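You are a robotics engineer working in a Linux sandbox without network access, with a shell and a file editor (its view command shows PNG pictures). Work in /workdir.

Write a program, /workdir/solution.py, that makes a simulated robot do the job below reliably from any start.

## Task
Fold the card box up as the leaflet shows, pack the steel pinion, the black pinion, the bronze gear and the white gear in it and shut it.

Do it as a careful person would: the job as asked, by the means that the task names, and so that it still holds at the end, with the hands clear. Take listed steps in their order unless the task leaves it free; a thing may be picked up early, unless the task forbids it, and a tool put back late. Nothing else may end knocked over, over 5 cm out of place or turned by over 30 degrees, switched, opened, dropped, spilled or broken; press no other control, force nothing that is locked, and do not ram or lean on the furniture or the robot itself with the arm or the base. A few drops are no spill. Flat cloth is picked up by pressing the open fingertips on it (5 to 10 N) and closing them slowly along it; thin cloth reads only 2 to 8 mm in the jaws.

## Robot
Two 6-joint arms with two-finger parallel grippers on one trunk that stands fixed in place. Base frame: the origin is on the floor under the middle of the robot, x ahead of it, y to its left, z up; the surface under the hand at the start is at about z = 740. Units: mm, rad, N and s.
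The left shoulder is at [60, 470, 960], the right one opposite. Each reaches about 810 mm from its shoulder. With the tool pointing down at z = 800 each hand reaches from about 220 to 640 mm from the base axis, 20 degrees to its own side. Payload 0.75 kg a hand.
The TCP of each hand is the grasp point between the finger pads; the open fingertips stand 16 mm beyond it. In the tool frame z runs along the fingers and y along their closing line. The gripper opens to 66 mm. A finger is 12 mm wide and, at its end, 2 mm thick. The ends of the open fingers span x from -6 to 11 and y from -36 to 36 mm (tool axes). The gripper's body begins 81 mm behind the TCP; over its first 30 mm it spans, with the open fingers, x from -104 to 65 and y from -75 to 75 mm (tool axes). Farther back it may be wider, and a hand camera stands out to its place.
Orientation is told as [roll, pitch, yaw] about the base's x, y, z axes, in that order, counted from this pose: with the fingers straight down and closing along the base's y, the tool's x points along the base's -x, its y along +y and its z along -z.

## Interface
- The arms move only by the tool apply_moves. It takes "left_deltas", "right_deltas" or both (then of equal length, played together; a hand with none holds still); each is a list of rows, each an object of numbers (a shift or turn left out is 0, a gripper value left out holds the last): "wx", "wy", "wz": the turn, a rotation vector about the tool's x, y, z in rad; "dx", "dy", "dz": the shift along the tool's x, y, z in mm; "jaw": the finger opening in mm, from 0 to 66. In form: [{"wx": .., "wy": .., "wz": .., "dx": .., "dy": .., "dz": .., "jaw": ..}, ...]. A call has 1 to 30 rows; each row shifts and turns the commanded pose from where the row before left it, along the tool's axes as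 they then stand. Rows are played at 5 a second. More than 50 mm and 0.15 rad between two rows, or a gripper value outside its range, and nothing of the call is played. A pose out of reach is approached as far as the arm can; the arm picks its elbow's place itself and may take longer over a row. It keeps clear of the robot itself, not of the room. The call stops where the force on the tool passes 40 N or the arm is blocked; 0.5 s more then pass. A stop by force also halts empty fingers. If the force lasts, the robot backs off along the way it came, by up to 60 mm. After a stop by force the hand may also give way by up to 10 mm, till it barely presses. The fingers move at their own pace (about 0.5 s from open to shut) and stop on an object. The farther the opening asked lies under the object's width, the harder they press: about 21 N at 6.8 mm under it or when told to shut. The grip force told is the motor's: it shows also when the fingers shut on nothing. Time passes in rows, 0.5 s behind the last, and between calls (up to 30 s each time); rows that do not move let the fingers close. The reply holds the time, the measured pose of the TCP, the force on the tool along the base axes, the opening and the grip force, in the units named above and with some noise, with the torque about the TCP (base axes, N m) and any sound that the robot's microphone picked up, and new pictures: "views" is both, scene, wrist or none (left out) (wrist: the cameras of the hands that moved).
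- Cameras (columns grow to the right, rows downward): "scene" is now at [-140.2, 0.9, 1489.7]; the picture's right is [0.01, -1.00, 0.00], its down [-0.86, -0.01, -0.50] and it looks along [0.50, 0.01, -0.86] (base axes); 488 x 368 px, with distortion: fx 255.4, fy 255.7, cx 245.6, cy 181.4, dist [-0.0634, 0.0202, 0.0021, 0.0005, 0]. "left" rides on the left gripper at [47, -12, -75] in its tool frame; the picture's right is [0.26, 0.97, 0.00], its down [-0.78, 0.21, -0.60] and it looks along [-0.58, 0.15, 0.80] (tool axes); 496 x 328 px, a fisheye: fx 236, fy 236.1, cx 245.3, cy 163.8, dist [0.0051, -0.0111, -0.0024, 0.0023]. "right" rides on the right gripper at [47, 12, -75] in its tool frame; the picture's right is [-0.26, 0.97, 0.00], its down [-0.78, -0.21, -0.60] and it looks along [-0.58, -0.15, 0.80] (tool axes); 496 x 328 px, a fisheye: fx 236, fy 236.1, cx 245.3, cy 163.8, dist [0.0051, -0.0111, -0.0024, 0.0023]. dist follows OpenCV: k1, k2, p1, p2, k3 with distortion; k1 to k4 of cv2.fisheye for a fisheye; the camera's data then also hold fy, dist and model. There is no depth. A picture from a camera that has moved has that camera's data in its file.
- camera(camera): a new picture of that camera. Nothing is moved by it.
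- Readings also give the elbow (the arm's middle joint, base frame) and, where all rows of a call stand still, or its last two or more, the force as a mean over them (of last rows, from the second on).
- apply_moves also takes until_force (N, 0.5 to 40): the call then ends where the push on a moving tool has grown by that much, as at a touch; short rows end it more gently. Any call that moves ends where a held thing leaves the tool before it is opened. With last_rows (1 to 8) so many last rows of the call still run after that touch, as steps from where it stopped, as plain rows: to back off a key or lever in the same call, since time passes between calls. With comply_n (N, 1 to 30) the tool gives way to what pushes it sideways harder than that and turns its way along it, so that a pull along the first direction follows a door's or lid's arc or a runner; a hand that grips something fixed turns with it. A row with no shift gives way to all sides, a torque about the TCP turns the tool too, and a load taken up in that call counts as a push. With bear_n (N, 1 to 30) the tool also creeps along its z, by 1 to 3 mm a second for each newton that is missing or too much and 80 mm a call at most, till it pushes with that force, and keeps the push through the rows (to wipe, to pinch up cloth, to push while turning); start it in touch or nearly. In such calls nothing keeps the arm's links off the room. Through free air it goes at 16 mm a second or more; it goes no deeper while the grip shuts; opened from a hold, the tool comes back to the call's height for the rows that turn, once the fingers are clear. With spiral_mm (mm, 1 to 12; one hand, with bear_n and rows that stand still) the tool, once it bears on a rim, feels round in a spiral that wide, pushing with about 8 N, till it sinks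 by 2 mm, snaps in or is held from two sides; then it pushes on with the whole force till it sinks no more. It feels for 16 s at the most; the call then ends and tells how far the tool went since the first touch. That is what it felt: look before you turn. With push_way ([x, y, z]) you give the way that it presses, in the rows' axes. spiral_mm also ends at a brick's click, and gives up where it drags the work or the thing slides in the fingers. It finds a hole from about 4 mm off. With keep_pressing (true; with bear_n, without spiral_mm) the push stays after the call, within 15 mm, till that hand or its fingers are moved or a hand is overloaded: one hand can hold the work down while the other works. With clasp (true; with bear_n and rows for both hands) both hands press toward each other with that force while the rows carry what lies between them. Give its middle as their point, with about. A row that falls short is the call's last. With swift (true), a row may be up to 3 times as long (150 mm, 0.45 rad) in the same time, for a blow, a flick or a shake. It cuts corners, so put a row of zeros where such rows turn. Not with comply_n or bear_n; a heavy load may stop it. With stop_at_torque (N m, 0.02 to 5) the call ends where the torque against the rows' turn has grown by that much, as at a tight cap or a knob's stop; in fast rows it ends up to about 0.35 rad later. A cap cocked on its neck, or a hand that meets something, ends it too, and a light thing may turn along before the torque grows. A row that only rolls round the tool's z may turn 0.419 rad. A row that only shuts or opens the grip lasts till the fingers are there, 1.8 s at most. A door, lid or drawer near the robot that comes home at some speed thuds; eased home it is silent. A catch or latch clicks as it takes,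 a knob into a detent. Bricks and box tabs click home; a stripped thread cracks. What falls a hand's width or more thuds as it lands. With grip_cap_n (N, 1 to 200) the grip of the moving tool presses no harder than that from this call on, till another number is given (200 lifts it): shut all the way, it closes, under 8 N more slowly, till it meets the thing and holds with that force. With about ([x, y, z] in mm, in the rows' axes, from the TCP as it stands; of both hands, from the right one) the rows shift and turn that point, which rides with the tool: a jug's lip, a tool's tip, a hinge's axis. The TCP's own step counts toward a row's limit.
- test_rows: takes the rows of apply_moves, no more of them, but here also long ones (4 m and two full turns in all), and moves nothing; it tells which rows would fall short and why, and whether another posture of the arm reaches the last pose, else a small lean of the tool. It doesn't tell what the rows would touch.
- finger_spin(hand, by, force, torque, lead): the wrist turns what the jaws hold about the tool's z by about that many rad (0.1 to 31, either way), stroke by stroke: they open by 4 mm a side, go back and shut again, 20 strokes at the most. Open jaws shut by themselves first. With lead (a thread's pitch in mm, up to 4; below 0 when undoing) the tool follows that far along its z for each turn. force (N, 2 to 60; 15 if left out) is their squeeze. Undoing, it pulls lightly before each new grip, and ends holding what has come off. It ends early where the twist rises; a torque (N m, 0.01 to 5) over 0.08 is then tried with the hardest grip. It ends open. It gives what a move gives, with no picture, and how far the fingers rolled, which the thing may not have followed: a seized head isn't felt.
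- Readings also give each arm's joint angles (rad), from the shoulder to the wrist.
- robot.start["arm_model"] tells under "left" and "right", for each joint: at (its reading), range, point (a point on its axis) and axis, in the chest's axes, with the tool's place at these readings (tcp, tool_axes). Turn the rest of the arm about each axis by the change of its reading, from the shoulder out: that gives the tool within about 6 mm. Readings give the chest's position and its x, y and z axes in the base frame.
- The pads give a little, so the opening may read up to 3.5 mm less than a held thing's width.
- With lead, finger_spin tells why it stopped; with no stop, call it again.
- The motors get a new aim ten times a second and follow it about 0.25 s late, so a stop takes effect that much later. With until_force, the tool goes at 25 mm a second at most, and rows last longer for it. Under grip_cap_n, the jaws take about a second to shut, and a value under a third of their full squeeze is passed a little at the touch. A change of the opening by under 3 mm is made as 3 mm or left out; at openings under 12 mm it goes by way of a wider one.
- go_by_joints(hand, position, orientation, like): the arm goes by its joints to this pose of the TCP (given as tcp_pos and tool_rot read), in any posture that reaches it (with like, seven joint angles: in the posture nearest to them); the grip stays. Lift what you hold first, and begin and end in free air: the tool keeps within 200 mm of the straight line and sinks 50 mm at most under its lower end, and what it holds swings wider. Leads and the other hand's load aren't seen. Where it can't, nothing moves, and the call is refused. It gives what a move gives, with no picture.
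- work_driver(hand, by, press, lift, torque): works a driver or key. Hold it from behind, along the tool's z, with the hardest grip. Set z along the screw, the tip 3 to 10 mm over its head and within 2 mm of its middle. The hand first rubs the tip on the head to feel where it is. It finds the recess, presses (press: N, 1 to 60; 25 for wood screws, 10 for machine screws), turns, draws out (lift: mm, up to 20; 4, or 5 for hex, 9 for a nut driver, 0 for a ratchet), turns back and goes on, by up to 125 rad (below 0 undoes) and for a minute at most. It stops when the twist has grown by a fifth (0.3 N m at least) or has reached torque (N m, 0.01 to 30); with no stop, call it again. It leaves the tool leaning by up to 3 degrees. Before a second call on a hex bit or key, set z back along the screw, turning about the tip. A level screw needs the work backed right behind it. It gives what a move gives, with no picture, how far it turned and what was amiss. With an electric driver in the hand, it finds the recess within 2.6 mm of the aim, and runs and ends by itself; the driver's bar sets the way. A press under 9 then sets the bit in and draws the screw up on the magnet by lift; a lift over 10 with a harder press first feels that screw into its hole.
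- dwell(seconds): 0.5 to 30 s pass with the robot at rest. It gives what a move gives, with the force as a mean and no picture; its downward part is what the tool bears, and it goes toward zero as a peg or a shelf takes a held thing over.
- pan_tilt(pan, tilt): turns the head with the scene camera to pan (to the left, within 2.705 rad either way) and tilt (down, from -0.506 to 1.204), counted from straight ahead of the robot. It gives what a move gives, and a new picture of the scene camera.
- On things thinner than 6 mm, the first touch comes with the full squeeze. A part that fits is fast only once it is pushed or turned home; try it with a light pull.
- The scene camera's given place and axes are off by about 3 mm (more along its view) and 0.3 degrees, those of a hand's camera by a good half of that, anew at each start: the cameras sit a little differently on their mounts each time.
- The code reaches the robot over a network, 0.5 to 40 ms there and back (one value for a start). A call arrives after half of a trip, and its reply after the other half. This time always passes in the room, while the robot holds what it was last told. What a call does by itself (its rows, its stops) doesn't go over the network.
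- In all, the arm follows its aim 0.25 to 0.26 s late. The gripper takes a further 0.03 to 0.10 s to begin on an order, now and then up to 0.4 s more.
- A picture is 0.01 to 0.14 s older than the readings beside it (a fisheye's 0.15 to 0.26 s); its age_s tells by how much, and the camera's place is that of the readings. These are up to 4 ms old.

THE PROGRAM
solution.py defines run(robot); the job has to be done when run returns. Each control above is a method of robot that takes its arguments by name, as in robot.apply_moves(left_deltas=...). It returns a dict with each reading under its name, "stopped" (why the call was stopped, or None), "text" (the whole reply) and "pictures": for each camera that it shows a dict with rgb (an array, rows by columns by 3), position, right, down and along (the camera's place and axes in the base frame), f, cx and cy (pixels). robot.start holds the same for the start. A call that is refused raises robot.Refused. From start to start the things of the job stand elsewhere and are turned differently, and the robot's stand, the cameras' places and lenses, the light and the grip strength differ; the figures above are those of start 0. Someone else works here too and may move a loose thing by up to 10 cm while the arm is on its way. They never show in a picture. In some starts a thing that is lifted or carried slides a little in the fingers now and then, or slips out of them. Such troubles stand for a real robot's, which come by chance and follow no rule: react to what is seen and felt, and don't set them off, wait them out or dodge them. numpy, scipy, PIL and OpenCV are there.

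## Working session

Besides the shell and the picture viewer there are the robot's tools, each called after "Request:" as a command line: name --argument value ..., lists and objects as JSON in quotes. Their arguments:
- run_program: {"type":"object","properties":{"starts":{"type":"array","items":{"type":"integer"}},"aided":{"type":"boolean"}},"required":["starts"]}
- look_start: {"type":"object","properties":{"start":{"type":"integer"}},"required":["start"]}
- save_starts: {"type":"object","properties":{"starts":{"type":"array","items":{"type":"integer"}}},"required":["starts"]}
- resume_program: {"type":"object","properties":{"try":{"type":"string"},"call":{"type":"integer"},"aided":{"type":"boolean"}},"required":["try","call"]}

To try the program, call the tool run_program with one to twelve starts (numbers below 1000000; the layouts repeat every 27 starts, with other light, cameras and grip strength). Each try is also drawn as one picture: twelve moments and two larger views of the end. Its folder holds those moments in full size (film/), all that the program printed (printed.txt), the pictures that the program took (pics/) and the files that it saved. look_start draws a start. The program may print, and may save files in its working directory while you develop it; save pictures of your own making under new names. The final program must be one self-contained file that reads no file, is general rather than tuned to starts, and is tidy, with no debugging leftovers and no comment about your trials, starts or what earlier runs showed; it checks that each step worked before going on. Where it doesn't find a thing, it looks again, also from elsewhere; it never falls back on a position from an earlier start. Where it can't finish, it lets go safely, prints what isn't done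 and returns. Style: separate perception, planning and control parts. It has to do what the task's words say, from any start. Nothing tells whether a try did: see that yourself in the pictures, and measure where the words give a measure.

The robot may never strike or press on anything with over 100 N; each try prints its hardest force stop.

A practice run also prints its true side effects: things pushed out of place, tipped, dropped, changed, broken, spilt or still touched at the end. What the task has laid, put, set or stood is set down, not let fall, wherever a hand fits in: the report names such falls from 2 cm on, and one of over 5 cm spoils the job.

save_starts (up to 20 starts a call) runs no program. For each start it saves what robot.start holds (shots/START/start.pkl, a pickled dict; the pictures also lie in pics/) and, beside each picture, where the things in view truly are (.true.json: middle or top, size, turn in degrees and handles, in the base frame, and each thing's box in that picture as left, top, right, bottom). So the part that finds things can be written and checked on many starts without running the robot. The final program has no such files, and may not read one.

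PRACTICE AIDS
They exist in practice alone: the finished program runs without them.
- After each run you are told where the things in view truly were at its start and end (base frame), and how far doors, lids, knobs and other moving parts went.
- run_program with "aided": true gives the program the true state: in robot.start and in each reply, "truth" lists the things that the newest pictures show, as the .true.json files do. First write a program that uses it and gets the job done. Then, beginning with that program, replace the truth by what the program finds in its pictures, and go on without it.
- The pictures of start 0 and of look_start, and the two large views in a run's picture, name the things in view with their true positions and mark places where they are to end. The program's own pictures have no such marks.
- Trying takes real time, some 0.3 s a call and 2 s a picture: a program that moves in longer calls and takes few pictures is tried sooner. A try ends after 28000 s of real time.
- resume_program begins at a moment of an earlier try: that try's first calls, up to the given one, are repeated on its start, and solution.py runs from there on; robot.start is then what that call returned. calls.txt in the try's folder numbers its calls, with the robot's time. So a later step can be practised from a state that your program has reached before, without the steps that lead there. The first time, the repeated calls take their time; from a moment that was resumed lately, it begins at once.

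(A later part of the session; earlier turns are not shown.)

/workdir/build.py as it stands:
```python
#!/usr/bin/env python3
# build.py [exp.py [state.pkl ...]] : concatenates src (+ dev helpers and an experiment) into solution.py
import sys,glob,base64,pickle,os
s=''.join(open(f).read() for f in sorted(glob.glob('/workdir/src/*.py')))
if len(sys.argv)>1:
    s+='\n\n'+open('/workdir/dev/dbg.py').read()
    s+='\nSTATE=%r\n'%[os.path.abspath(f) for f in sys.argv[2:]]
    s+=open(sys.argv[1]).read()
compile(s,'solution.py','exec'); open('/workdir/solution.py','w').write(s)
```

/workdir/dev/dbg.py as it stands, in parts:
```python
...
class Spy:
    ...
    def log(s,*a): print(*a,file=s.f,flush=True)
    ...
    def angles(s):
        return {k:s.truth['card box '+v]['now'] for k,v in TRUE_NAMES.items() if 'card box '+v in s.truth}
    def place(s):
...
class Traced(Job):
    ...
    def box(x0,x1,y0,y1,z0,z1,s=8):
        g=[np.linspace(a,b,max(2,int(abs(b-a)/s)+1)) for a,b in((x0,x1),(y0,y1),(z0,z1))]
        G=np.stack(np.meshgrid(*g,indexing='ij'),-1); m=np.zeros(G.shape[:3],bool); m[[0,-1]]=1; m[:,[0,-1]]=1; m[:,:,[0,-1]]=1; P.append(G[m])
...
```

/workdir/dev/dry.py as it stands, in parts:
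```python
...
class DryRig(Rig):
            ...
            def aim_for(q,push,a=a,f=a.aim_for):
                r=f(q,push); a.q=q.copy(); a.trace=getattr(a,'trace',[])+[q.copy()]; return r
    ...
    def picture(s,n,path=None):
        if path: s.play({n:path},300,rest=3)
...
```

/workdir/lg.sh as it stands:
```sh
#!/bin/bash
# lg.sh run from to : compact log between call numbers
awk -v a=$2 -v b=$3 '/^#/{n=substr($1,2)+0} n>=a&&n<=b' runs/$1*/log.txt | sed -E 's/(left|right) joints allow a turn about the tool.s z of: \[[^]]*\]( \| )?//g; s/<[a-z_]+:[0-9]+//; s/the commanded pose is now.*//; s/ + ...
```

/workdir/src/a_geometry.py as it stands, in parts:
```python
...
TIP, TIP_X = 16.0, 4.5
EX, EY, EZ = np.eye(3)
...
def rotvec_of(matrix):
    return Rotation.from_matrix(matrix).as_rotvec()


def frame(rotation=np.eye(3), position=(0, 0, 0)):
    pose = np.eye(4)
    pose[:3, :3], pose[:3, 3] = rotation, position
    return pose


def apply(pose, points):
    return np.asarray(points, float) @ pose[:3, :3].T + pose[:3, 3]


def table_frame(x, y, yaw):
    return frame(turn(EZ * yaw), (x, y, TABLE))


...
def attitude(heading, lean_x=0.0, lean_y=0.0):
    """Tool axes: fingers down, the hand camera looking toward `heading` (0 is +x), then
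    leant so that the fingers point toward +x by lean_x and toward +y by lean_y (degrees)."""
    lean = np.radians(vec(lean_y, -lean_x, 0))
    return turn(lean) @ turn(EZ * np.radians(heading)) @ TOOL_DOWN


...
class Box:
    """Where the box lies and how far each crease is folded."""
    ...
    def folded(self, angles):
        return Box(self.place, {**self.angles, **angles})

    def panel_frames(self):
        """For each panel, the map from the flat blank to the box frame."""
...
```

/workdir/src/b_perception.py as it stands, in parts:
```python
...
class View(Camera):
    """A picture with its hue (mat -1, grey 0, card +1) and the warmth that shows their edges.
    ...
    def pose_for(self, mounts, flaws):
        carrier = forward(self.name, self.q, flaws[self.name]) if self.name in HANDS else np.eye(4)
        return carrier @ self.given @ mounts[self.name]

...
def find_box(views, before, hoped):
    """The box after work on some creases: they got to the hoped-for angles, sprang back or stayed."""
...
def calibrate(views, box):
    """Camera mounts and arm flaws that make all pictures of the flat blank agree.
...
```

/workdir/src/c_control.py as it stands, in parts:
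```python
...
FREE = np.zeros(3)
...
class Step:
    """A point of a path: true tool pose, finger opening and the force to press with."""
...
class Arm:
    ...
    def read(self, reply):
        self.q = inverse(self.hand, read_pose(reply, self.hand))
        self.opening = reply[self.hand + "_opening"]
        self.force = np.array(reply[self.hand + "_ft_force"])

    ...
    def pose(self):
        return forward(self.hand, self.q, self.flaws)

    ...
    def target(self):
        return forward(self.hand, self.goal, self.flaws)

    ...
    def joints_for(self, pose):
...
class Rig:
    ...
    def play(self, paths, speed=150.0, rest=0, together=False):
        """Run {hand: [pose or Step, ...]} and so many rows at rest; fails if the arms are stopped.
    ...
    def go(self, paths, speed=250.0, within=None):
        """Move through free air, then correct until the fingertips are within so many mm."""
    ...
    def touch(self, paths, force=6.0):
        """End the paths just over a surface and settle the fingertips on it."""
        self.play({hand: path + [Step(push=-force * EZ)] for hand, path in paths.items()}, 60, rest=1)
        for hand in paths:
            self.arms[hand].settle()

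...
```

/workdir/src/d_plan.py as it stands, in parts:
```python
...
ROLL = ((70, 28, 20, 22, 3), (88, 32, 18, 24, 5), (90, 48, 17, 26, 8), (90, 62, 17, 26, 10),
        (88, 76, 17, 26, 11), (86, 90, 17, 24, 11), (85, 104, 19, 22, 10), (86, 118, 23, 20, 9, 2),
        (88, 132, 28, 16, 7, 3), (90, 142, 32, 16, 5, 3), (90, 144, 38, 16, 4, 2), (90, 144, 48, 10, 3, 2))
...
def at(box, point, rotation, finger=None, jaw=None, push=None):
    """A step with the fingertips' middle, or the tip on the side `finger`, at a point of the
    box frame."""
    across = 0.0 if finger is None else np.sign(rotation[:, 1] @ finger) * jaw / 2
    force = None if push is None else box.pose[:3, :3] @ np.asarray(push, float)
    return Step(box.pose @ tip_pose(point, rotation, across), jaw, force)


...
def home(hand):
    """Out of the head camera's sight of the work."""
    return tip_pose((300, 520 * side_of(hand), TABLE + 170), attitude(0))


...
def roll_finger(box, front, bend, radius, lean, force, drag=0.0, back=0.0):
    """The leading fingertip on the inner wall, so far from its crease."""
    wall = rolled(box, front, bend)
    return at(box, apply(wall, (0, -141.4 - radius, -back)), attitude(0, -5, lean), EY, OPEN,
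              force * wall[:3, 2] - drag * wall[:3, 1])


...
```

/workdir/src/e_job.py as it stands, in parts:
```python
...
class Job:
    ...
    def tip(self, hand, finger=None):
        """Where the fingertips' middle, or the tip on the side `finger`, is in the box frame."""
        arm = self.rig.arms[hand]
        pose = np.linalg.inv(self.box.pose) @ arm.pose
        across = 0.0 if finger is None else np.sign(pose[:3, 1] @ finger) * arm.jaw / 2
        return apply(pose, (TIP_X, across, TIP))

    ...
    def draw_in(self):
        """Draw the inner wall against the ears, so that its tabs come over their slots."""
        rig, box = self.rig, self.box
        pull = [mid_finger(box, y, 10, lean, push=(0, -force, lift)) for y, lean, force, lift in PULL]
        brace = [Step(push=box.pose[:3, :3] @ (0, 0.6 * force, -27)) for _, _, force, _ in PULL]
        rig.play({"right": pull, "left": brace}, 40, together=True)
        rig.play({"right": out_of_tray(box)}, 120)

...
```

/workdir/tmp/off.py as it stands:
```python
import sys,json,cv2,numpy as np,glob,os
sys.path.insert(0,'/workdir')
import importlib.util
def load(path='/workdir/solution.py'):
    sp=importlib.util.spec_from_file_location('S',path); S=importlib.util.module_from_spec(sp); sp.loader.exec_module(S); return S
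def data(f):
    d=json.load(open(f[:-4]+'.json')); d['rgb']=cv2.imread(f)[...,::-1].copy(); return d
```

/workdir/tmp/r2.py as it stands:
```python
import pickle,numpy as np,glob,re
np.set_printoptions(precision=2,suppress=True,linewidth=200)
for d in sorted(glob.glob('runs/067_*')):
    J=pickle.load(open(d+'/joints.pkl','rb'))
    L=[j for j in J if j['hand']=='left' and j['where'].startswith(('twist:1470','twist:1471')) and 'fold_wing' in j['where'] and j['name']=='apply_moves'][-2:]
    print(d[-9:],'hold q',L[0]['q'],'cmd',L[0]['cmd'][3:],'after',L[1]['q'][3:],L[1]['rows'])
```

```bash
cd /workdir; cut -c1-260 runs/086_start1054/log.txt | sed -E 's/<[a-z_]+:[0-9]+//'; cp runs/086_start1054/cal.pkl dev/cal_084_start1054.pkl
```

```text
#1  pic left box(376,29,0,0) In=23 Bk=-0 Lid=0 Fl=0 fW=0 nW=0 nB=87 st(556,457,749,0) bl(537,383,749,0) br(477,443,749,0) wh(558,-466,749,0) 
#2  pic right  
/workdir/runs/084_start1054 {'left': array([  4.,   1.,  -8., -27.,   2.,  31.]), 'right': array([ -3.,  -2.,  -2.,  30., -58.,  52.])} {'left': array([ 0. ,  0.3, -1.4, -0. ,  0. , -0.3, -0.2, -0.3, -0.7]), 'right': array([-6.2, -0.2,  2.6,  0. ,  0. , -0.8, 
#3  go_by_joints  
#4  go_by_joints  
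#5   L(-77,492,170) e(-1,1,-0) F(0,2,-2) j66 R(-77,-548,167) e(-1,1,-3) F(-7,2,0) j66  
#6 look:1251 pic scene  
   LOOK (379,34,0.4) gauge(28,46,4) err(0.0,0.0,0.0) Fr=48 Rim=19 In=7[-16] fS=89 fB=87 fF=86 nS=90 nB=87 nF=87 
{'inner': 23.0, 'back': -0.0, 'lid': 0.0, 'flap': 0.2, 'far wing': 0.2, 'near wing': 0.3, 'near back ear': 86.7}
== 6 t711 locking the front wall
#7 approach:1269  L(1,59,107) e(0,0,-3) F(-5,7,2) j0 Fr=50 Rim=1 fS=89 nS=84 fB=86 fF=87 
#8 approach:1270 pic scene  
#9 hold:1291  L(-5,23,11) e(-5,4,-5) F(-7,6,5) j0  
#10 hold:1292  L(-4,22,6) e(-4,2,-1) F(-3,3,13) j0  
#11 hold:1293  L(-4,23,6) e(0,0,-0) F(9,-8,25) j0  
#12 roll_front:1636  R(-2,-184,40) e(0,-4,-1) F(-7,-5,3) j66  
#13 roll_front:1645  L(-4,23,6) e(0,0,-0) F(7,0,24) j0 R(-2,-79,10) e(-1,-1,-2) F(-10,-10,5) j66 Fr=89 Rim=97 In=46 nS=90 fF=90 
#14 draw_in:1652  L(-4,24,6) e(-1,1,-0) F(4,-3,25) j0 R(-4,-102,11) e(-3,-1,-2) F(-10,-12,3) j66 Rim=79 In=100 
#15 draw_in:1653  R(-1,-80,105) e(1,1,-4) F(10,10,-5) j66  
#16 lock_front:1665  R(-3,-78,62) e(-2,0,-4) F(2,2,4) j20  
#17 lock_front:1665  R(0,-81,64) e(1,-3,-2) F(-3,-3,-3) j20  
#18 lock_front:1665  R(-1,-77,68) e(0,1,2) F(7,7,-4) j20  
#19 lock_front:1665  R(-2,-77,66) e(-1,1,0) F(4,6,2) j20  
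#20 lock_front:1666  R(-4,-79,58) e(-3,-1,-2) F(-5,-6,6) j20  heard: click, click
#21 lock_front:1668  R(-4,-79,57) e(0,0,-1) F(5,7,16) j20 Rim=86 In=93 
#22 lock_front:1668  R(-3,-79,57) e(0,0,-1) F(1,2,18) j20 Rim=89 In=90 
#23 lock_front:1668  R(-3,-79,56) e(0,0,-1) F(-2,-2,20) j20 Rim=92 In=87 
#24 let_go:1303  R(-2,-78,60) e(2,1,2) F(-3,-4,-5) j20  
#25 let_go:1305  R(-89,-554,170) e(-2,-1,0) F(4,0,-5) j66  
#26 let_go:1303  L(-1,23,8) e(3,1,2) F(-4,2,-4) j0  
#27 let_go:1305  L(-76,487,175) e(1,0,5) F(10,0,0) j66  
#28 look:1251 pic scene  
#29 peek:1241  R(-122,-48,130) e(1,-3,0) F(-3,-12,0) j66  
#30 peek:1241 pic right  
#31 peek:1242  R(-83,-552,168) e(0,1,-2) F(-8,3,-3) j66  
   LOOK (380,33,0.7) err(0.4,-0.3,0.3) Fr=89 Rim=90 In=90[+3] fS=91 fB=87 fF=86[-4?] nS=90 nB=87 nF=87 
== 31 t770 raising the back wall
end
== 31 t770 end
```

Request:
resume_program --try "084_start1046" --call 371 --aided true

```text
start 1046: the program ran to its end; ended at 745 s after 28 calls; force stops 0; side effects: none; picture: runs/087_start1046/film.png
truly, at the start (base frame, mm): card box middle [339.0, -81.0, 741.0], turned 1.0 degrees; steel pinion middle [497.0, 199.0, 749.0], turned 14.0 degrees; card box inside top [339.0, -79.0, 743.0], turned 1.0 degrees; black pinion middle [498.0, 93.0, 749.0], turned -64.0 degrees; bronze gear middle [505.0, -22.0, 749.0], turned -8.0 degrees; white gear middle [534.0, -116.0, 749.0], turned -58.0 degrees; card box lid middle [336.0, 131.0, 741.0], turned to 0.0 degrees (shut 90.0, open 0.0); card box lid flap middle [334.0, 229.0, 741.0], turned to 0.0 degrees (shut 90.0, open 0.0); card box right lid wing middle [433.0, 136.0, 741.0], turned to 0.0 degrees (shut 90.0, open 0.0); card box left lid wing middle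 [238.0, 132.0, 741.0], turned to 0.0 degrees (shut 90.0, open 0.0); card box back wall middle [337.0, 28.0, 741.0], turned to -0.0 degrees (shut 90.0, open 0.0); card box front wall middle [341.0, -189.0, 741.0], turned to -0.0 degrees (shut 90.0, open 0.0); card box right back ear middle [445.0, 29.0, 741.0], turned to 0.0 degrees (shut 90.0, open 0.0); card box left side middle [231.0, -82.0, 741.0], turned to -0.0 degrees (shut 90.0, open 0.0); card box wall top middle [341.0, -219.0, 741.0], turned to -0.0 degrees (shut 90.0, open 0.0); card box right side middle [447.0, -79.0, 741.0], turned to -0.0 degrees (shut 90.0, open 0.0)
truly, at the end (base frame, mm): card box middle [378.0, 36.0, 741.0], turned 0.0 degrees; steel pinion middle [554.0, 462.0, 749.0], turned 14.0 degrees; card box inside top [378.0, 37.0, 743.0], turned 0.0 degrees; black pinion middle [578.0, 384.0, 749.0], turned -64.0 degrees; bronze gear middle [511.0, -394.0, 749.0], turned -7.0 degrees; white gear middle [561.0, -464.0, 749.0], turned -60.0 degrees; card box lid flap middle [379.0, 345.0, 742.0], turned to 0.2 degrees (shut 90.0, open 0.0); card box left lid wing middle [282.0, 251.0, 742.0], turned to 0.1 degrees (shut 90.0, open 0.0); card box lid middle [379.0, 247.0, 742.0], turned to -0.1 degrees (shut 90.0, open 0.0); card box right lid wing middle [477.0, 250.0, 742.0], turned to 0.1 degrees (shut 90.0, open 0.0); card box back wall middle [379.0, 144.0, 742.0], turned to 0.0 degrees (shut 90.0, open 0.0); card box left back ear middle [326.0, 116.0, 768.0], turned to 87.0 degrees (shut 90.0, open 0.0)
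truly, parts that move: card box lid turns from 90 (shut) to 0 (open) degrees: 0 at the start, -0.2 to 0.1 on the way, -0.1 at the end; card box lid flap turns from 90 (shut) to 0 (open) degrees: 0 at the start, 0 to 0.2 on the way, 0.2 at the end; card box right lid wing turns from 90 (shut) to 0 (open) degrees: 0 at the start, 0 to 0.2 on the way, 0.1 at the end; card box left lid wing turns from 90 (shut) to 0 (open) degrees: 0 at the start, 0 to 0.2 on the way, 0.1 at the end; card box back wall turns from 90 (shut) to 0 (open) degrees: -0 at the start, -0.9 to 0.2 on the way, 0 at the end; card box front wall turns from 90 (shut) to 0 (open) degrees: -0 at the start, -0.2 to 91.4 on the way, 89.5 at the end; card box right back ear turns from 90 (shut) to 0 (open) degrees: 0 at the start, -70.2 to 146.7 on the way, 86.2 at the end; card box left side turns from 90 (shut) to 0 (open) degrees: -0 at the start, -0 to 155 on the way, 89.9 at the end
stopped at raising the back wall
calls 28 pics 6 t 745 real 77 {}
```

```bash
cd /workdir; cut -c1-260 runs/087_start1046/log.txt | sed -E 's/<[a-z_]+:[0-9]+//' | head -24; cp runs/087_start1046/cal.pkl dev/cal_084_start1046.pkl
```

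```text
#1  pic left box(379,36,0,0) In=19 Bk=0 Lid=-0 Fl=0 fW=0 nW=0 nB=87 st(554,462,749,0) bl(578,384,749,0) br(511,-394,749,0) wh(561,-464,749,0) 
#2  pic right  
/workdir/runs/084_start1046 {'left': array([-19.,   4.,  -1.,  58., -15.,  -7.]), 'right': array([ -4.,  -3.,   0.,  11.,   2., -57.])} {'left': array([-1.6,  2.3, -0.8, -0. , -0. , -0.6,  0.3, -0. , -0.6]), 'right': array([ 0.1, -1.3,  0.8,  0. ,  0. , -0.7, 
#3  go_by_joints  
#4  go_by_joints  
#5   L(-79,484,169) e(0,0,-1) F(8,0,-3) j66 R(-80,-556,170) e(-1,0,-0) F(3,-1,4) j66  
#6 look:1251 pic scene  
   LOOK (380,36,-0.2) gauge(12,-1,-2) err(0.0,0.0,0.0) Fr=51 Rim=-2 In=22[+3] fS=87 fB=87 fF=86 nS=90 nB=87 nF=87 
{'inner': 18.7, 'back': 0.1, 'lid': -0.1, 'flap': 0.2, 'far wing': 0.2, 'near wing': 0.1, 'near back ear': 87.1}
== 6 t688 locking the front wall
#7 approach:1269  L(-2,61,110) e(-2,0,-0) F(-7,7,2) j0 Fr=51 Rim=1 fS=84 nS=84 fB=86 fF=86 
#8 approach:1270 pic scene  
#9 hold:1291  L(-1,23,13) e(-2,3,-3) F(-2,2,4) j0  
#10 hold:1292  L(-2,23,5) e(-3,3,-2) F(-1,2,13) j0  
#11 hold:1293  L(-3,23,5) e(0,0,-0) F(8,-8,22) j0  
#12 roll_front:1636  R(-1,-179,41) e(-2,-2,-2) F(-8,-6,3) j66  
#13 roll_front:1645  L(-3,23,5) e(0,0,-0) F(4,2,23) j0 R(0,-79,10) e(-1,-2,-2) F(-9,-10,4) j66 Fr=88 Rim=96 In=49 fS=90 nS=90 fF=90 
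#14 draw_in:1652  L(-3,24,5) e(-1,1,-0) F(-3,0,23) j0 R(-1,-101,11) e(-2,-1,-1) F(-9,-12,2) j66 Rim=80 In=99 heard: click, click
#15 draw_in:1653  R(0,-82,106) e(-1,-2,-3) F(10,12,-4) j66  
#16 lock_front:1665  R(0,-78,66) e(-1,0,-0) F(4,4,5) j20  
#17 lock_front:1666  R(0,-79,58) e(-2,-1,-2) F(-8,-13,6) j20  
#18 lock_front:1668  R(0,-79,57) e(0,0,-1) F(10,13,16) j20 Rim=89 In=90 
#19 lock_front:1668  R(0,-79,57) e(0,0,-1) F(6,7,19) j20 Rim=92 In=88 
#20 lock_front:1668  R(0,-79,57) e(0,0,-1) F(1,1,20) j20  
```

```bash
cd /workdir; cat > dev/re2.py <<'E'
import glob
def saved(f):
    d=json.load(open(f[:-4]+'.json')); d['rgb']=cv2.imread(f)[...,::-1].copy(); return d
WALLED={'near side':90,'far side':90,'near front ear':87,'far front ear':86,'near back ear':87,'far back ear':87}
def at_roll(job):
    """resumed with the right finger at the start of the roll"""
    rig=job.rig; name,pic=('084_start1054','425') if rig.robot.start['t']>710 else ('084_start1046','409')
    mounts,flaws,rig.gains=pickle.load(open('/workdir/dev/cal_%s.pkl'%name,'rb')); rig.calibrate(mounts,flaws)
    v=View(saved('/workdir/runs/%s/pics/%s_scene.png'%(name,pic)),rig.gains['scene'],'scene'); v.pose=v.pose_for(mounts,flaws)
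    job.box=box=find_box([v],Box((378,38,0),WALLED),{"front": 45, "rim": 8, "inner": 8})[0]
    front, bent = box.angles["front"], box.angles["rim"] + box.angles["inner"]
    job.spy.gauge=box.pose@np.linalg.inv(table_frame(*job.spy.place())) if 'card box' in job.spy.truth else np.eye(4)
    job.spy.log('box',box.place*(1,1,57.3),front,bent)
    send=rig._send; rig._send=lambda rows:None
    L,R=rig.arms['left'],rig.arms['right']; L.anchored=R.anchored=True
    L.jaw=0; L.aim=L.aim_for(L.goal,-27*EZ)
    R.goal=R.joints_for(home('right')); R.aim=R.aim_for(R.goal,FREE)
    rig.go({"right": [roll_finger(box, front - 5, 15, radius, 22, 0, back=15) for radius in (90, 22)]}, 200)
    rig._send=send
    job.spy.log('tip',job.tip('right',EY),'err',(apply(R.pose,TIP*EZ)-apply(R.target,TIP*EZ)),'turn',np.degrees(rotvec_of(R.pose[:3,:3]@R.target[:3,:3].T)),'left',job.tip('left'))
    return front,bent
E
cat dev/re2.py > dev/r2.py; cat >> dev/r2.py <<'E'
def script(job):
    front,bent=at_roll(job); rig,box=job.rig,job.box
    way = [roll_finger(box, front + 2, max(23, bent), 22, 22, 0)]
    way += [roll_finger(box, *step) for step in ROLL if step[1] > bent]
    rig.play({"right": way, "left": [Step(push=box.pose[:3, :3] @ (0, -6, -27))]}, 50, rest=1)
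    rig.picture('scene'); job.draw_in()
E
./build.py dev/r2.py; cat > tmp/t_r2.py <<'E'
from off import *
S=load()
import pickle
for name,pic in (('084_start1054','425'),('084_start1046','409')):
    mounts,flaws,gains=pickle.load(open('/workdir/dev/cal_%s.pkl'%name,'rb'))
    v=S.View(data('/workdir/runs/%s/pics/%s_scene.png'%(name,pic)),gains['scene'],'scene'); v.pose=v.pose_for(mounts,flaws)
    for p in ((378,38,0),(375,45,0.02),(380,30,-0.02)):
        b=S.find_box([v],S.Box(p,S.WALLED),{"front": 45, "rim": 8, "inner": 8})[0]
        print(name,b.place*(1,1,57.3),{k:round(a) for k,a in b.angles.items() if k in('front','rim','inner')})
E
cd tmp; python3 t_r2.py; sed -n '372,381p' ../runs/084_start1046/calls.txt | tr '\n' ';'
```

```text
084_start1054 [378.9  33.6   0.4] {'front': 48, 'rim': 18, 'inner': 7}
084_start1054 [378.9  33.6   0.4] {'front': 48, 'rim': 18, 'inner': 7}
084_start1054 [379.   33.7   0.4] {'front': 48, 'rim': 12, 'inner': 15}
084_start1046 [380.2  35.8  -0.2] {'front': 49, 'rim': 11, 'inner': 11}
084_start1046 [380.3  35.8  -0.2] {'front': 49, 'rim': 11, 'inner': 11}
084_start1046 [380.4  35.9  -0.1] {'front': 47, 'rim': 17, 'inner': 8}
372 688.5 s apply_moves;373 688.5 s camera;374 690.0 s apply_moves;375 691.1 s apply_moves;376 692.2 s apply_moves;377 695.0 s apply_moves;378 700.2 s apply_moves;379 705.0 s apply_moves;380 707.5 s apply_moves;381 712.5 s apply_moves;
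```

Request:
resume_program --try "084_start1054" --call 394 --aided true

```text
start 1054: the program ran to its end; ended at 731 s after 4 calls; force stops 0; side effects: sb box is still touched; picture: runs/088_start1054/film.png
truly, at the start (base frame, mm): card box middle [321.0, 70.0, 741.0], turned 18.0 degrees; steel pinion middle [481.0, 185.0, 749.0], turned -8.0 degrees; card box inside top [321.0, 72.0, 743.0], turned 18.0 degrees; black pinion middle [557.0, 154.0, 749.0], turned 122.0 degrees; bronze gear middle [533.0, 44.0, 749.0], turned -7.0 degrees; white gear middle [500.0, -116.0, 749.0], turned 119.0 degrees; card box inner wall middle [372.0, -90.0, 741.0], turned to -0.0 degrees (shut 90.0, open 0.0); card box wall top middle [363.0, -62.0, 741.0], turned to -0.0 degrees (shut 90.0, open 0.0); card box front wall middle [354.0, -33.0, 741.0], turned to -0.0 degrees (shut 90.0, open 0.0); card box left front ear middle [251.0, -65.0, 741.0], turned to -0.0 degrees (shut 90.0, open 0.0); card box right back ear middle [392.0, 205.0, 741.0], turned to 0.0 degrees (shut 90.0, open 0.0); card box back wall middle [288.0, 173.0, 741.0], turned to -0.0 degrees (shut 90.0, open 0.0); card box right front ear middle [457.0, 0.0, 741.0], turned to -0.0 degrees (shut 90.0, open 0.0); card box right side middle [424.0, 103.0, 741.0], turned to -0.0 degrees (shut 90.0, open 0.0); card box right lid wing middle [349.0, 304.0, 741.0], turned to 0.0 degrees (shut 90.0, open 0.0); card box left side middle [218.0, 37.0, 741.0], turned to -0.0 degrees (shut 90.0, open 0.0)
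truly, at the end (base frame, mm): card box middle [374.0, 23.0, 741.0], turned 1.0 degrees; steel pinion middle [556.0, 457.0, 749.0], turned -8.0 degrees; card box inside top [374.0, 25.0, 743.0], turned 1.0 degrees; black pinion middle [537.0, 383.0, 749.0], turned 131.0 degrees; bronze gear middle [477.0, 443.0, 749.0], turned -7.0 degrees; white gear middle [558.0, -466.0, 749.0], turned 118.0 degrees; card box inner wall middle [375.0, -71.0, 805.0], turned to 65.4 degrees (shut 90.0, open 0.0); card box left back ear middle [319.0, 103.0, 769.0], turned to 84.3 degrees (shut 90.0, open 0.0); card box back wall middle [373.0, 131.0, 742.0], turned to 0.3 degrees (shut 90.0, open 0.0); card box right back ear middle [426.0, 104.0, 769.0], turned to 85.5 degrees (shut 90.0, open 0.0); card box wall top middle [375.0, -92.0, 787.0], turned to 27.3 degrees (shut 90.0, open 0.0); card box left side middle [291.0, 22.0, 768.0], turned to 87.6 degrees (shut 90.0, open 0.0); card box right side middle [456.0, 24.0, 768.0], turned to 88.3 degrees (shut 90.0, open 0.0); card box front wall middle [375.0, -75.0, 762.0], turned to 51.7 degrees (shut 90.0, open 0.0); card box lid middle [371.0, 234.0, 742.0], turned to -0.3 degrees (shut 90.0, open 0.0); card box left lid wing middle [274.0, 236.0, 742.0], turned to 0.3 degrees (shut 90.0, open 0.0)
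truly, parts that move: card box inner wall turns from 90 (shut) to 0 (open) degrees: -0 at the start, -0 to 113.9 on the way, 65.4 at the end; card box wall top turns from 90 (shut) to 0 (open) degrees: -0 at the start, -0 to 46.9 on the way, 27.3 at the end; card box front wall turns from 90 (shut) to 0 (open) degrees: -0 at the start, -0 to 89.3 on the way, 51.7 at the end; card box left front ear turns from 90 (shut) to 0 (open) degrees: -0 at the start, -0 to -0 on the way, -0 at the end; card box right back ear turns from 90 (shut) to 0 (open) degrees: 0 at the start, 0 to 85.6 on the way, 85.5 at the end; card box back wall turns from 90 (shut) to 0 (open) degrees: -0 at the start, -0 to 0.3 on the way, 0.3 at the end; card box right front ear turns from 90 (shut) to 0 (open) degrees: -0 at the start, -0 to 89.5 on the way, 89.5 at the end; card box right side turns from 90 (shut) to 0 (open) degrees: -0 at the start, -0 to 88.7 on the way, 88.3 at the end
DONE
calls 4 pics 1 t 731 real 15 {}
```

```bash
cd /workdir; cut -c1-300 runs/088_start1054/log.txt | sed -E 's/<[a-z_]+:[0-9]+//' | head -24
```

```text
box [378.9  33.6   0.4] 48.24407346211295 25.204618775178364
tip [  -0.3 -153.2   50.7] err [-0.4 -3.3 -2.2] turn [-0.5  0.2 -0.1] left [-1.9 24.2  5.8]
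#1   L(-2,24,6) e(0,0,-0) F(6,0,26) j0 R(0,-78,8) e(0,0,-4) F(-8,-9,5) j66 box(377,27,0,0) Fr=88 Rim=40 In=100 Bk=0 Lid=-0 fS=88 nS=85 fB=86 nB=86 fF=90 st(556,457,749,0) bl(537,383,749,0) br(477,443,749,0) wh(558,-466,749,0) 
#2  pic scene nW=0 
#3 draw_in:1652  L(-2,28,6) e(-3,-1,-0) F(-2,-2,24) j0 R(1,-95,11) e(-1,1,-2) F(-10,-12,2) j66 box(374,23,1,0) Rim=47 In=114 nS=88 nB=84 
#4 draw_in:1653  R(2,-79,105) e(0,-2,-4) F(10,11,-3) j66 Fr=52 Rim=27 In=65 
end
== 4 t731 end
```

```bash
cd /workdir; cat > tmp/sidestat.py <<'E'
import glob,re,sys
for d in sorted(sum((glob.glob('/workdir/runs/'+p) for p in sys.argv[1:]),[])):
    try: L=open(d+'/log.txt').read().split('\n')
    except: continue
    st={}; out=[]
    for l in L:
        for kk,v in re.findall(r'\b(Fr|Rim|In|fS|nS|fF|nF)=(-?\d+)',l if l.startswith('#') else ''): st[kk]=int(v)
        if l.startswith('==') and any(w in l for w in ('far side','front ears','back ears','raising the front','locking')): out.append('%d/%d'%(st.get('nS',0),st.get('fS',0)))
    if out: print(d.split('/')[-1].replace('_start','_'),' '.join(out[:5]))
E
python3 tmp/sidestat.py '072*' '076*' '078*' '082*' | paste - -; ./lg.sh 078_start1033 318 352 | sed -E 's/ F\([^)]*\)//g' | cut -c1-120
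cat dev/re2.py > dev/r2.py; cat >> dev/r2.py <<'E'
def script(job):
    front,bent=at_roll(job); rig,box=job.rig,job.box
    way = [roll_finger(box, front + 2, max(23, bent), 22, 22, 0)]
    way += [roll_finger(box, *step) for step in ROLL if step[1] > bent]
    rig.picture('scene')
    for step in way[:10]:
        rig.play({"right": [step], "left": [Step(push=box.pose[:3, :3] @ (0, -6, -27))]}, 50)
        a=job.spy.angles(); w=box.folded(a).panel_frames()['inner']; t=apply(np.linalg.inv(w),job.tip('right',EY))
        job.spy.log('    r=%.1f off=%.1f'%(-141.4-t[1],t[2]),[a[k] for k in('front','rim','inner','near side','far side')])
E
./build.py dev/r2.py
```

```text
072_1002 93/0 93/92 88/89 88/89 88/87	072_1003 93/0 93/89 89/88 89/88 88/86
072_1005 93/0 93/92 89/89 91/89 87/86	072_1010 93/0 93/92 87/88 83/86 83/86
076_1007 90/0 90/90 90/90 90/88 86/84	076_1016 92/0 92/89 90/89 90/88 85/84
076_1019 92/0 92/90 90/90 92/88 87/88	076_30 92/0 92/94 91/91 91/87 91/87
078_1016 93/0 93/92 90/90 90/88 87/88	078_1033 92/0 92/90 92/90 86/88 83/88
082_1001 92/0 92/94 90/90 90/90 85/90	082_1006 92/0 92/89 90/89 90/87 88/85
082_1007 94/0 94/94 91/89 91/89 88/87	082_1010 93/0 93/91 91/89 85/87 85/87
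082_1016 92/0 92/93 90/90 90/90 86/90	082_1017 92/0 92/93 91/90 91/90 88/88
082_1019 93/0 93/93 91/89 91/88 87/88	082_1033 94/0 94/93 90/89 85/88 85/88
#319 hold:1271  R(-1,-41,14) e(-1,-2,-2) j0
#320 hold:1272  R(-1,-40,6) e(-2,-1,-1) j0 nF=83
#321 hold:1273  R(-1,-40,6) e(0,-1,-0) j0
#322 fold_ears:1581  L(-28,142,99) e(-1,3,-1) j66
#323 fold_ears:1582  L(-104,118,62) e(-2,2,-2) j57
#324 fold_ears:1583  L(-74,124,29) e(-3,1,-2) j20 nB=-2
#325 twist:1559  L(-72,123,30) e(-1,1,-2) j2 nB=9
#326 twist:1563  L(-55,40,30) e(-4,-4,-1) j2 box(376,35,1,0) nS=84 nB=141 nF=78
#327 twist:1563  L(-59,37,30) e(-5,-5,-1) j2 nB=147
#328 twist:1564  L(-59,37,30) e(-5,-5,-1) j2 R(-1,-41,5) e(-1,-2,-2) j0
#329 twist:1564 dwell L(-59,37,30) e(-5,-4,-2) j2 R(-2,-41,5) e(-1,-2,-2) j0
#330 twist:1566  L(-48,45,30) e(-3,-3,-2) j2 nS=86 nB=131
#331 twist:1566  L(-41,55,30) e(-3,-2,-2) j2 nB=117
#332 twist:1566  L(-36,67,30) e(-2,-2,-2) j2 nB=102
#333 twist:1566  L(-35,78,30) e(-3,-2,-1) j2 nB=88
#334 twist:1568  L(-34,81,30) e(-1,1,-1) j26
#335 fold_ears:1586  L(-33,79,88) e(0,-1,-3) j26
#336 fold_ears:1581  L(33,137,100) e(-2,-1,-0) j26
#337 fold_ears:1582  L(103,116,63) e(-3,1,-1) j58
#338 fold_ears:1582  L(105,115,62) e(-1,0,-2) j58
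#339 fold_ears:1583  L(78,121,28) e(1,1,-3) j20 fB=-5
#340 twist:1559  L(76,121,29) e(-2,0,-3) j2 fB=8
#341 twist:1563  L(54,41,29) e(-2,-1,-3) j2 fB=141
#342 twist:1563  L(57,39,29) e(-2,0,-2) j2 fB=145
#343 twist:1564  L(57,39,29) e(-2,-1,-2) j2 R(-2,-41,5) e(-1,-2,-2) j0
#344 twist:1564 dwell L(57,39,29) e(-2,-1,-2) j2 R(-2,-41,5) e(-1,-2,-2) j0
#345 twist:1566  L(47,48,29) e(-3,0,-2) j2 fB=129
#346 twist:1566  L(41,57,29) e(-3,0,-2) j2 fB=116
#347 twist:1566  L(37,68,29) e(-3,1,-2) j2 fB=100
#348 twist:1566  L(37,80,29) e(-3,1,-2) j2 fB=86
#349 twist:1568  L(37,82,30) e(-3,3,-2) j26
#350 fold_ears:1586  L(38,79,87) e(-2,1,-4) j26
#351 let_go:1283  L(38,80,88) e(-2,1,-3) j26
#352 let_go:1285  L(-63,484,173) e(-1,-1,3) j66
```

Request:
resume_program --try "084_start1054" --call 394 --aided true

```text
start 1054: the program ran to its end; ended at 727 s after 11 calls; force stops 0; side effects: sb box is still touched; sb box inner is still touched; sb box left back ear is still touched; picture: runs/089_start1054/film.png
truly, at the start (base frame, mm): card box middle [321.0, 70.0, 741.0], turned 18.0 degrees; steel pinion middle [481.0, 185.0, 749.0], turned -8.0 degrees; card box inside top [321.0, 72.0, 743.0], turned 18.0 degrees; black pinion middle [557.0, 154.0, 749.0], turned 122.0 degrees; bronze gear middle [533.0, 44.0, 749.0], turned -7.0 degrees; white gear middle [500.0, -116.0, 749.0], turned 119.0 degrees; card box inner wall middle [372.0, -90.0, 741.0], turned to -0.0 degrees (shut 90.0, open 0.0); card box wall top middle [363.0, -62.0, 741.0], turned to -0.0 degrees (shut 90.0, open 0.0); card box front wall middle [354.0, -33.0, 741.0], turned to -0.0 degrees (shut 90.0, open 0.0); card box left front ear middle [251.0, -65.0, 741.0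], turned to -0.0 degrees (shut 90.0, open 0.0); card box right back ear middle [392.0, 205.0, 741.0], turned to 0.0 degrees (shut 90.0, open 0.0); card box back wall middle [288.0, 173.0, 741.0], turned to -0.0 degrees (shut 90.0, open 0.0); card box right front ear middle [457.0, 0.0, 741.0], turned to -0.0 degrees (shut 90.0, open 0.0); card box right side middle [424.0, 103.0, 741.0], turned to -0.0 degrees (shut 90.0, open 0.0); card box right lid wing middle [349.0, 304.0, 741.0], turned to 0.0 degrees (shut 90.0, open 0.0); card box left side middle [218.0, 37.0, 741.0], turned to -0.0 degrees (shut 90.0, open 0.0)
truly, at the end (base frame, mm): card box middle [376.0, 27.0, 741.0], turned 0.0 degrees; steel pinion middle [556.0, 457.0, 749.0], turned -8.0 degrees; card box inside top [376.0, 29.0, 743.0], turned 0.0 degrees; black pinion middle [537.0, 383.0, 749.0], turned 131.0 degrees; bronze gear middle [477.0, 443.0, 749.0], turned -7.0 degrees; white gear middle [558.0, -466.0, 749.0], turned 118.0 degrees; card box wall top middle [377.0, -51.0, 797.0], turned to 48.9 degrees (shut 90.0, open 0.0); card box front wall middle [377.0, -54.0, 768.0], turned to 90.3 degrees (shut 90.0, open 0.0); card box inner wall middle [377.0, -29.0, 781.0], turned to 82.5 degrees (shut 90.0, open 0.0); card box right front ear middle [430.0, -50.0, 769.0], turned to 89.8 degrees (shut 90.0, open 0.0); card box left front ear middle [322.0, -50.0, 771.0], turned to 92.7 degrees (shut 90.0, open 0.0); card box left back ear middle [321.0, 107.0, 770.0], turned to 86.5 degrees (shut 90.0, open 0.0); card box right back ear middle [429.0, 108.0, 769.0], turned to 85.5 degrees (shut 90.0, open 0.0); card box back wall middle [376.0, 136.0, 741.0], turned to 0.2 degrees (shut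 90.0, open 0.0); card box left side middle [293.0, 27.0, 768.0], turned to 84.8 degrees (shut 90.0, open 0.0); card box right side middle [459.0, 28.0, 768.0], turned to 88.2 degrees (shut 90.0, open 0.0)
truly, parts that move: card box inner wall turns from 90 (shut) to 0 (open) degrees: -0 at the start, -0 to 82.5 on the way, 82.5 at the end; card box wall top turns from 90 (shut) to 0 (open) degrees: -0 at the start, -0 to 57.3 on the way, 48.9 at the end; card box front wall turns from 90 (shut) to 0 (open) degrees: -0 at the start, -0 to 91 on the way, 90.3 at the end; card box left front ear turns from 90 (shut) to 0 (open) degrees: -0 at the start, -0 to 96.9 on the way, 92.7 at the end; card box right back ear turns from 90 (shut) to 0 (open) degrees: 0 at the start, 0 to 85.5 on the way, 85.5 at the end; card box back wall turns from 90 (shut) to 0 (open) degrees: -0 at the start, -0 to 0.2 on the way, 0.2 at the end; card box right front ear turns from 90 (shut) to 0 (open) degrees: -0 at the start, -0 to 102.1 on the way, 89.8 at the end; card box right side turns from 90 (shut) to 0 (open) degrees: -0 at the start, -0 to 88.7 on the way, 88.2 at the end
DONE
calls 11 pics 1 t 727 real 14 {}
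```

```bash
cd /workdir; cat > tmp/sl.sh <<'E'
#!/bin/bash
# short log of the newest run
f=$(ls -d /workdir/runs/* | tail -1)/log.txt
sed -E 's/<[a-z_]+:[0-9]+//; s/ L\([^)]*\) e\([^)]*\) F\([^)]*\) j[0-9]+//; s/ (st|bl|br|wh)\([^)]*\)//g; s/ (Bk|Lid|Fl|fW|nW|fB|nB)=-?[0-9]+//g' $f | grep -v -E "pic (scene|right)\s*$|^end|let_go|peek" | cut -c1-140
E
chmod +x tmp/sl.sh; tmp/sl.sh
```

```text
box [378.9  33.6   0.4] 48.24407346211295 25.204618775178364
tip [  -0.3 -153.2   50.7] err [-0.4 -3.3 -2.2] turn [-0.5  0.2 -0.1] left [-1.9 24.2  5.8]
#1  pic scene box(377,27,0,0) Fr=50 Rim=1 In=23 fS=89 nS=84 fF=87 nF=87 
#2   R(0,-157,55) e(1,-1,-2) F(-8,-7,1) j66 Fr=58 
    r=15.9 off=-10.3 [58.2, 1.4, 23.0, 84.4, 88.7]
#3   R(-1,-129,63) e(-1,0,-2) F(-8,-8,1) j66 Fr=77 fF=88 
    r=14.9 off=-5.0 [76.8, 1.6, 23.2, 84.4, 88.5]
#4   R(-1,-105,60) e(-1,-1,-4) F(-9,-13,4) j66 Fr=90 Rim=10 In=33 fF=90 nF=91 
    r=12.5 off=-2.8 [90.5, 9.5, 33.3, 84.4, 88.5]
#5   R(-2,-99,55) e(-1,-3,-4) F(3,-4,6) j65 Rim=19 In=42 fF=100 nF=96 
    r=11.8 off=-1.4 [90.9, 19.1, 41.9, 84.3, 88.3]
#6   R(-1,-95,50) e(-1,-2,-5) F(-8,-13,8) j66 Rim=36 In=43 fF=102 
    r=11.8 off=-0.2 [91.0, 35.9, 43.4, 84.3, 88.3]
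#7   R(-1,-93,47) e(-1,-1,-4) F(2,1,10) j66 Rim=42 
    r=12.8 off=0.3 [90.9, 41.6, 43.4, 84.3, 88.3]
#8   R(-1,-93,44) e(-1,1,-5) F(-6,-6,8) j66 Rim=55 fF=90 
    r=13.0 off=1.1 [90.4, 54.7, 43.5, 84.4, 88.3]
#9   R(-1,-93,43) e(-1,-1,-2) F(-9,-9,12) j66 Rim=57 In=47 
    r=13.0 off=1.4 [90.5, 57.3, 46.6, 84.5, 88.3]
#10   R(1,-90,38) e(1,-2,-0) F(-8,-8,10) j66 Rim=52 In=66 fF=93 nF=94 
    r=19.0 off=1.9 [90.6, 52.5, 66.3, 84.6, 88.2]
#11   R(1,-88,30) e(1,-2,0) F(-6,-7,8) j66 Rim=49 In=82 fF=90 
    r=28.0 off=2.7 [90.3, 48.9, 82.4, 84.8, 88.2]
== 11 t727 end
```

```bash
cd /workdir; cat >> dev/re2.py <<'E'
def tell(job):
    a=job.spy.angles(); w=job.box.folded(a).panel_frames()['inner']; t=apply(np.linalg.inv(w),job.tip('right',EY))
    job.spy.log('    r=%.1f off=%.1f'%(-141.4-t[1],t[2]),[round(a[k]) for k in('front','rim','inner','near side','far side','near front ear','far front ear')])
def press(job):
    rig,box,rotation=job.rig,job.box,attitude(-90,-5,-3)
    rig.go({"right": [at(box, (0, -78, z), rotation, jaw=20) for z in (90, 66)]}, within=2)
    rig.touch({"right": [at(box, (0, -78, 60), rotation)]})
    for force in (12, 18, 24): rig.play({"right": [Step(push=-force * EZ)]}, 40, rest=2)
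E
cat dev/re2.py > dev/r2.py; cat >> dev/r2.py <<'E'
ROLL = ((70, 28, 20, 22, 3), (88, 32, 18, 24, 5), (90, 48, 17, 26, 8), (88, 62, 17, 26, 9, -2),
        (83, 76, 17, 26, 10, -3), (79, 90, 17, 24, 11, -2), (78, 104, 18, 22, 11), (80, 118, 21, 20, 10, 2),
        (85, 132, 26, 16, 8, 3), (90, 142, 32, 16, 5, 3), (90, 144, 38, 16, 4, 2), (90, 144, 48, 10, 3, 2))
def script(job):
    front,bent=at_roll(job); rig,box=job.rig,job.box
    way = [roll_finger(box, front + 2, max(23, bent), 22, 22, 0)]
    way += [roll_finger(box, *step) for step in ROLL if step[1] > bent]
    rig.picture('scene')
    for steps in [way[:4]]+[[s] for s in way[4:]]:
        rig.play({"right": steps, "left": [Step(push=box.pose[:3, :3] @ (0, -6, -27))]}, 50); tell(job)
    job.draw_in(); press(job)
E
./build.py dev/r2.py; sed -i 's/grep -v -E "/grep -v -E "^#[0-9]+ +R|/' tmp/sl.sh; cat tmp/sl.sh | tail -1 | cut -c150-
```

```text
| grep -v -E "^#[0-9]+ +R|pic (scene|right)\s*$|^end|let_go|peek" | cut -c1-140
```

Request:
resume_program --try "084_start1054" --call 394 --aided true

```text
start 1054: the program ran to its end; ended at 747 s after 20 calls; force stops 0; side effects: sb box is still touched; sb box inner is still touched; picture: runs/090_start1054/film.png
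truly, at the start (base frame, mm): card box middle [321.0, 70.0, 741.0], turned 18.0 degrees; steel pinion middle [481.0, 185.0, 749.0], turned -8.0 degrees; card box inside top [321.0, 72.0, 743.0], turned 18.0 degrees; black pinion middle [557.0, 154.0, 749.0], turned 122.0 degrees; bronze gear middle [533.0, 44.0, 749.0], turned -7.0 degrees; white gear middle [500.0, -116.0, 749.0], turned 119.0 degrees; card box inner wall middle [372.0, -90.0, 741.0], turned to -0.0 degrees (shut 90.0, open 0.0); card box wall top middle [363.0, -62.0, 741.0], turned to -0.0 degrees (shut 90.0, open 0.0); card box front wall middle [354.0, -33.0, 741.0], turned to -0.0 degrees (shut 90.0, open 0.0); card box left front ear middle [251.0, -65.0, 741.0], turned to -0.0 degrees (shut 90.0, open 0.0); card box right back ear middle [392.0, 205.0, 741.0], turned to 0.0 degrees (shut 90.0, open 0.0); card box back wall middle [288.0, 173.0, 741.0], turned to -0.0 degrees (shut 90.0, open 0.0); card box right front ear middle [457.0, 0.0, 741.0], turned to -0.0 degrees (shut 90.0, open 0.0); card box right side middle [424.0, 103.0, 741.0], turned to -0.0 degrees (shut 90.0, open 0.0); card box right lid wing middle [349.0, 304.0, 741.0], turned to 0.0 degrees (shut 90.0, open 0.0); card box left side middle [218.0, 37.0, 741.0], turned to -0.0 degrees (shut 90.0, open 0.0)
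truly, at the end (base frame, mm): card box middle [374.0, 25.0, 741.0], turned 0.0 degrees; steel pinion middle [556.0, 457.0, 749.0], turned -8.0 degrees; card box inside top [374.0, 27.0, 743.0], turned 0.0 degrees; black pinion middle [537.0, 383.0, 749.0], turned 131.0 degrees; bronze gear middle [477.0, 443.0, 749.0], turned -7.0 degrees; card box inner wall middle [374.0, -72.0, 790.0], turned to 89.2 degrees (shut 90.0, open 0.0); card box front wall middle [374.0, -76.0, 759.0], turned to 41.9 degrees (shut 90.0, open 0.0); card box left back ear middle [322.0, 105.0, 768.0], turned to 86.0 degrees (shut 90.0, open 0.0); card box right front ear middle [426.0, -52.0, 768.0], turned to 92.0 degrees (shut 90.0, open 0.0); card box right back ear middle [426.0, 106.0, 768.0], turned to 85.5 degrees (shut 90.0, open 0.0); card box back wall middle [374.0, 134.0, 742.0], turned to 0.3 degrees (shut 90.0, open 0.0); card box left front ear middle [322.0, -52.0, 768.0], turned to 92.2 degrees (shut 90.0, open 0.0); card box left side middle [293.0, 25.0, 768.0], turned to 90.5 degrees (shut 90.0, open 0.0); card box right side middle [455.0, 26.0, 768.0], turned to 90.6 degrees (shut 90.0, open 0.0); card box lid middle [373.0, 237.0, 742.0], turned to -0.3 degrees (shut 90.0, open 0.0); card box left lid wing middle [276.0, 240.0, 742.0], turned to 0.3 degrees (shut 90.0, open 0.0)
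truly, parts that move: card box inner wall turns from 90 (shut) to 0 (open) degrees: -0 at the start, -0 to 116.4 on the way, 89.2 at the end; card box wall top turns from 90 (shut) to 0 (open) degrees: -0 at the start, -0 to 56 on the way, 35.4 at the end; card box front wall turns from 90 (shut) to 0 (open) degrees: -0 at the start, -0 to 90.8 on the way, 41.9 at the end; card box left front ear turns from 90 (shut) to 0 (open) degrees: -0 at the start, -0 to 95.2 on the way, 92.2 at the end; card box right back ear turns from 90 (shut) to 0 (open) degrees: 0 at the start, 0 to 85.5 on the way, 85.5 at the end; card box back wall turns from 90 (shut) to 0 (open) degrees: -0 at the start, -0 to 0.3 on the way, 0.3 at the end; card box right front ear turns from 90 (shut) to 0 (open) degrees: -0 at the start, -0 to 98.8 on the way, 92 at the end; card box right side turns from 90 (shut) to 0 (open) degrees: -0 at the start, -0 to 90.6 on the way, 90.6 at the end
DONE
calls 20 pics 1 t 748 real 33 {}
```

```bash
cd /workdir; tmp/sl.sh
```

```text
box [378.9  33.6   0.4] 48.24407346211295 25.204618775178364
tip [  -0.3 -153.2   50.7] err [-0.4 -3.3 -2.2] turn [-0.5  0.2 -0.1] left [-1.9 24.2  5.8]
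#1  pic scene box(377,27,0,0) Fr=50 Rim=1 In=23 fS=89 nS=84 fF=87 nF=87 
    r=10.9 off=-1.1 [91, 20, 43, 84, 88, 94, 97]
    r=10.4 off=-0.9 [91, 25, 46, 84, 88, 94, 99]
    r=10.4 off=-0.4 [90, 27, 48, 84, 88, 92, 91]
    r=10.1 off=0.6 [87, 39, 54, 84, 88, 89, 89]
    r=10.5 off=1.4 [86, 56, 54, 84, 88, 90, 89]
    r=12.0 off=1.8 [91, 54, 57, 85, 88, 95, 90]
    r=25.4 off=2.7 [90, 48, 87, 85, 88, 92, 90]
    r=37.1 off=3.0 [88, 45, 96, 85, 88, 89, 90]
    r=43.9 off=3.0 [88, 44, 99, 85, 88, 89, 90]
    r=56.7 off=7.6 [88, 42, 99, 85, 88, 89, 90]
#12 draw_in:1652  R(3,-98,11) e(-1,0,-2) F(0,0,2) j66 box(374,25,0,0) Rim=48 In=116 nS=88 
#13 draw_in:1653  R(3,-78,104) e(0,1,-4) F(9,10,-3) j66 Fr=52 Rim=28 In=66 fF=87 nF=87 
== 20 t748 end
```

```bash
cd /workdir; cat > tmp/mk.py <<'E'
import sys,os
roll,dy,dz,mode=sys.argv[1:5]
s=open('/workdir/dev/re2.py').read()+'''
ROLL=%s
def script(job):
    front,bent=at_roll(job); rig=job.rig
    box=job.box
    way = [roll_finger(box, front + 2, max(23, bent), 22, 22, 0)]
    way += [roll_finger(box, *step) for step in ROLL if step[1] > bent]
    for s in way: s.pose=frame(position=(0,%s,%s))@s.pose
    rig.picture('scene'); cuts=%s
    for a,b in zip([0]+cuts,cuts+[99]):
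        if way[a:b]: rig.play({"right": way[a:b], "left": [Step(push=box.pose[:3, :3] @ (0, -6, -27))]}, 50, rest=int(b==99)); tell(job)
    job.draw_in(); press(job); job.spy.log('clicks',rig.clicks); tell(job)
'''%(roll,dy,dz,mode)
open('/workdir/dev/r2.py','w').write(s); os.system('cd /workdir; ./build.py dev/r2.py')
E
R1="((70,28,20,22,3),(88,32,18,24,5),(90,48,17,26,8),(87,62,17,26,10,-2),(81,76,17,26,12,-3),(76,90,17,24,13,-2),(74,105,17,22,13),(74,122,17,20,13,2),(77,136,17,18,12,3),(84,142,21,16,9,3),(90,144,32,16,5,3),(90,144,38,16,4,2),(90,144,48,10,3,2))"; echo "$R1" > tmp/R1; python3 tmp/mk.py "$R1" 0 0 "[5,6,7,8,9,10,11,12]"
```

```text
(no output)
```

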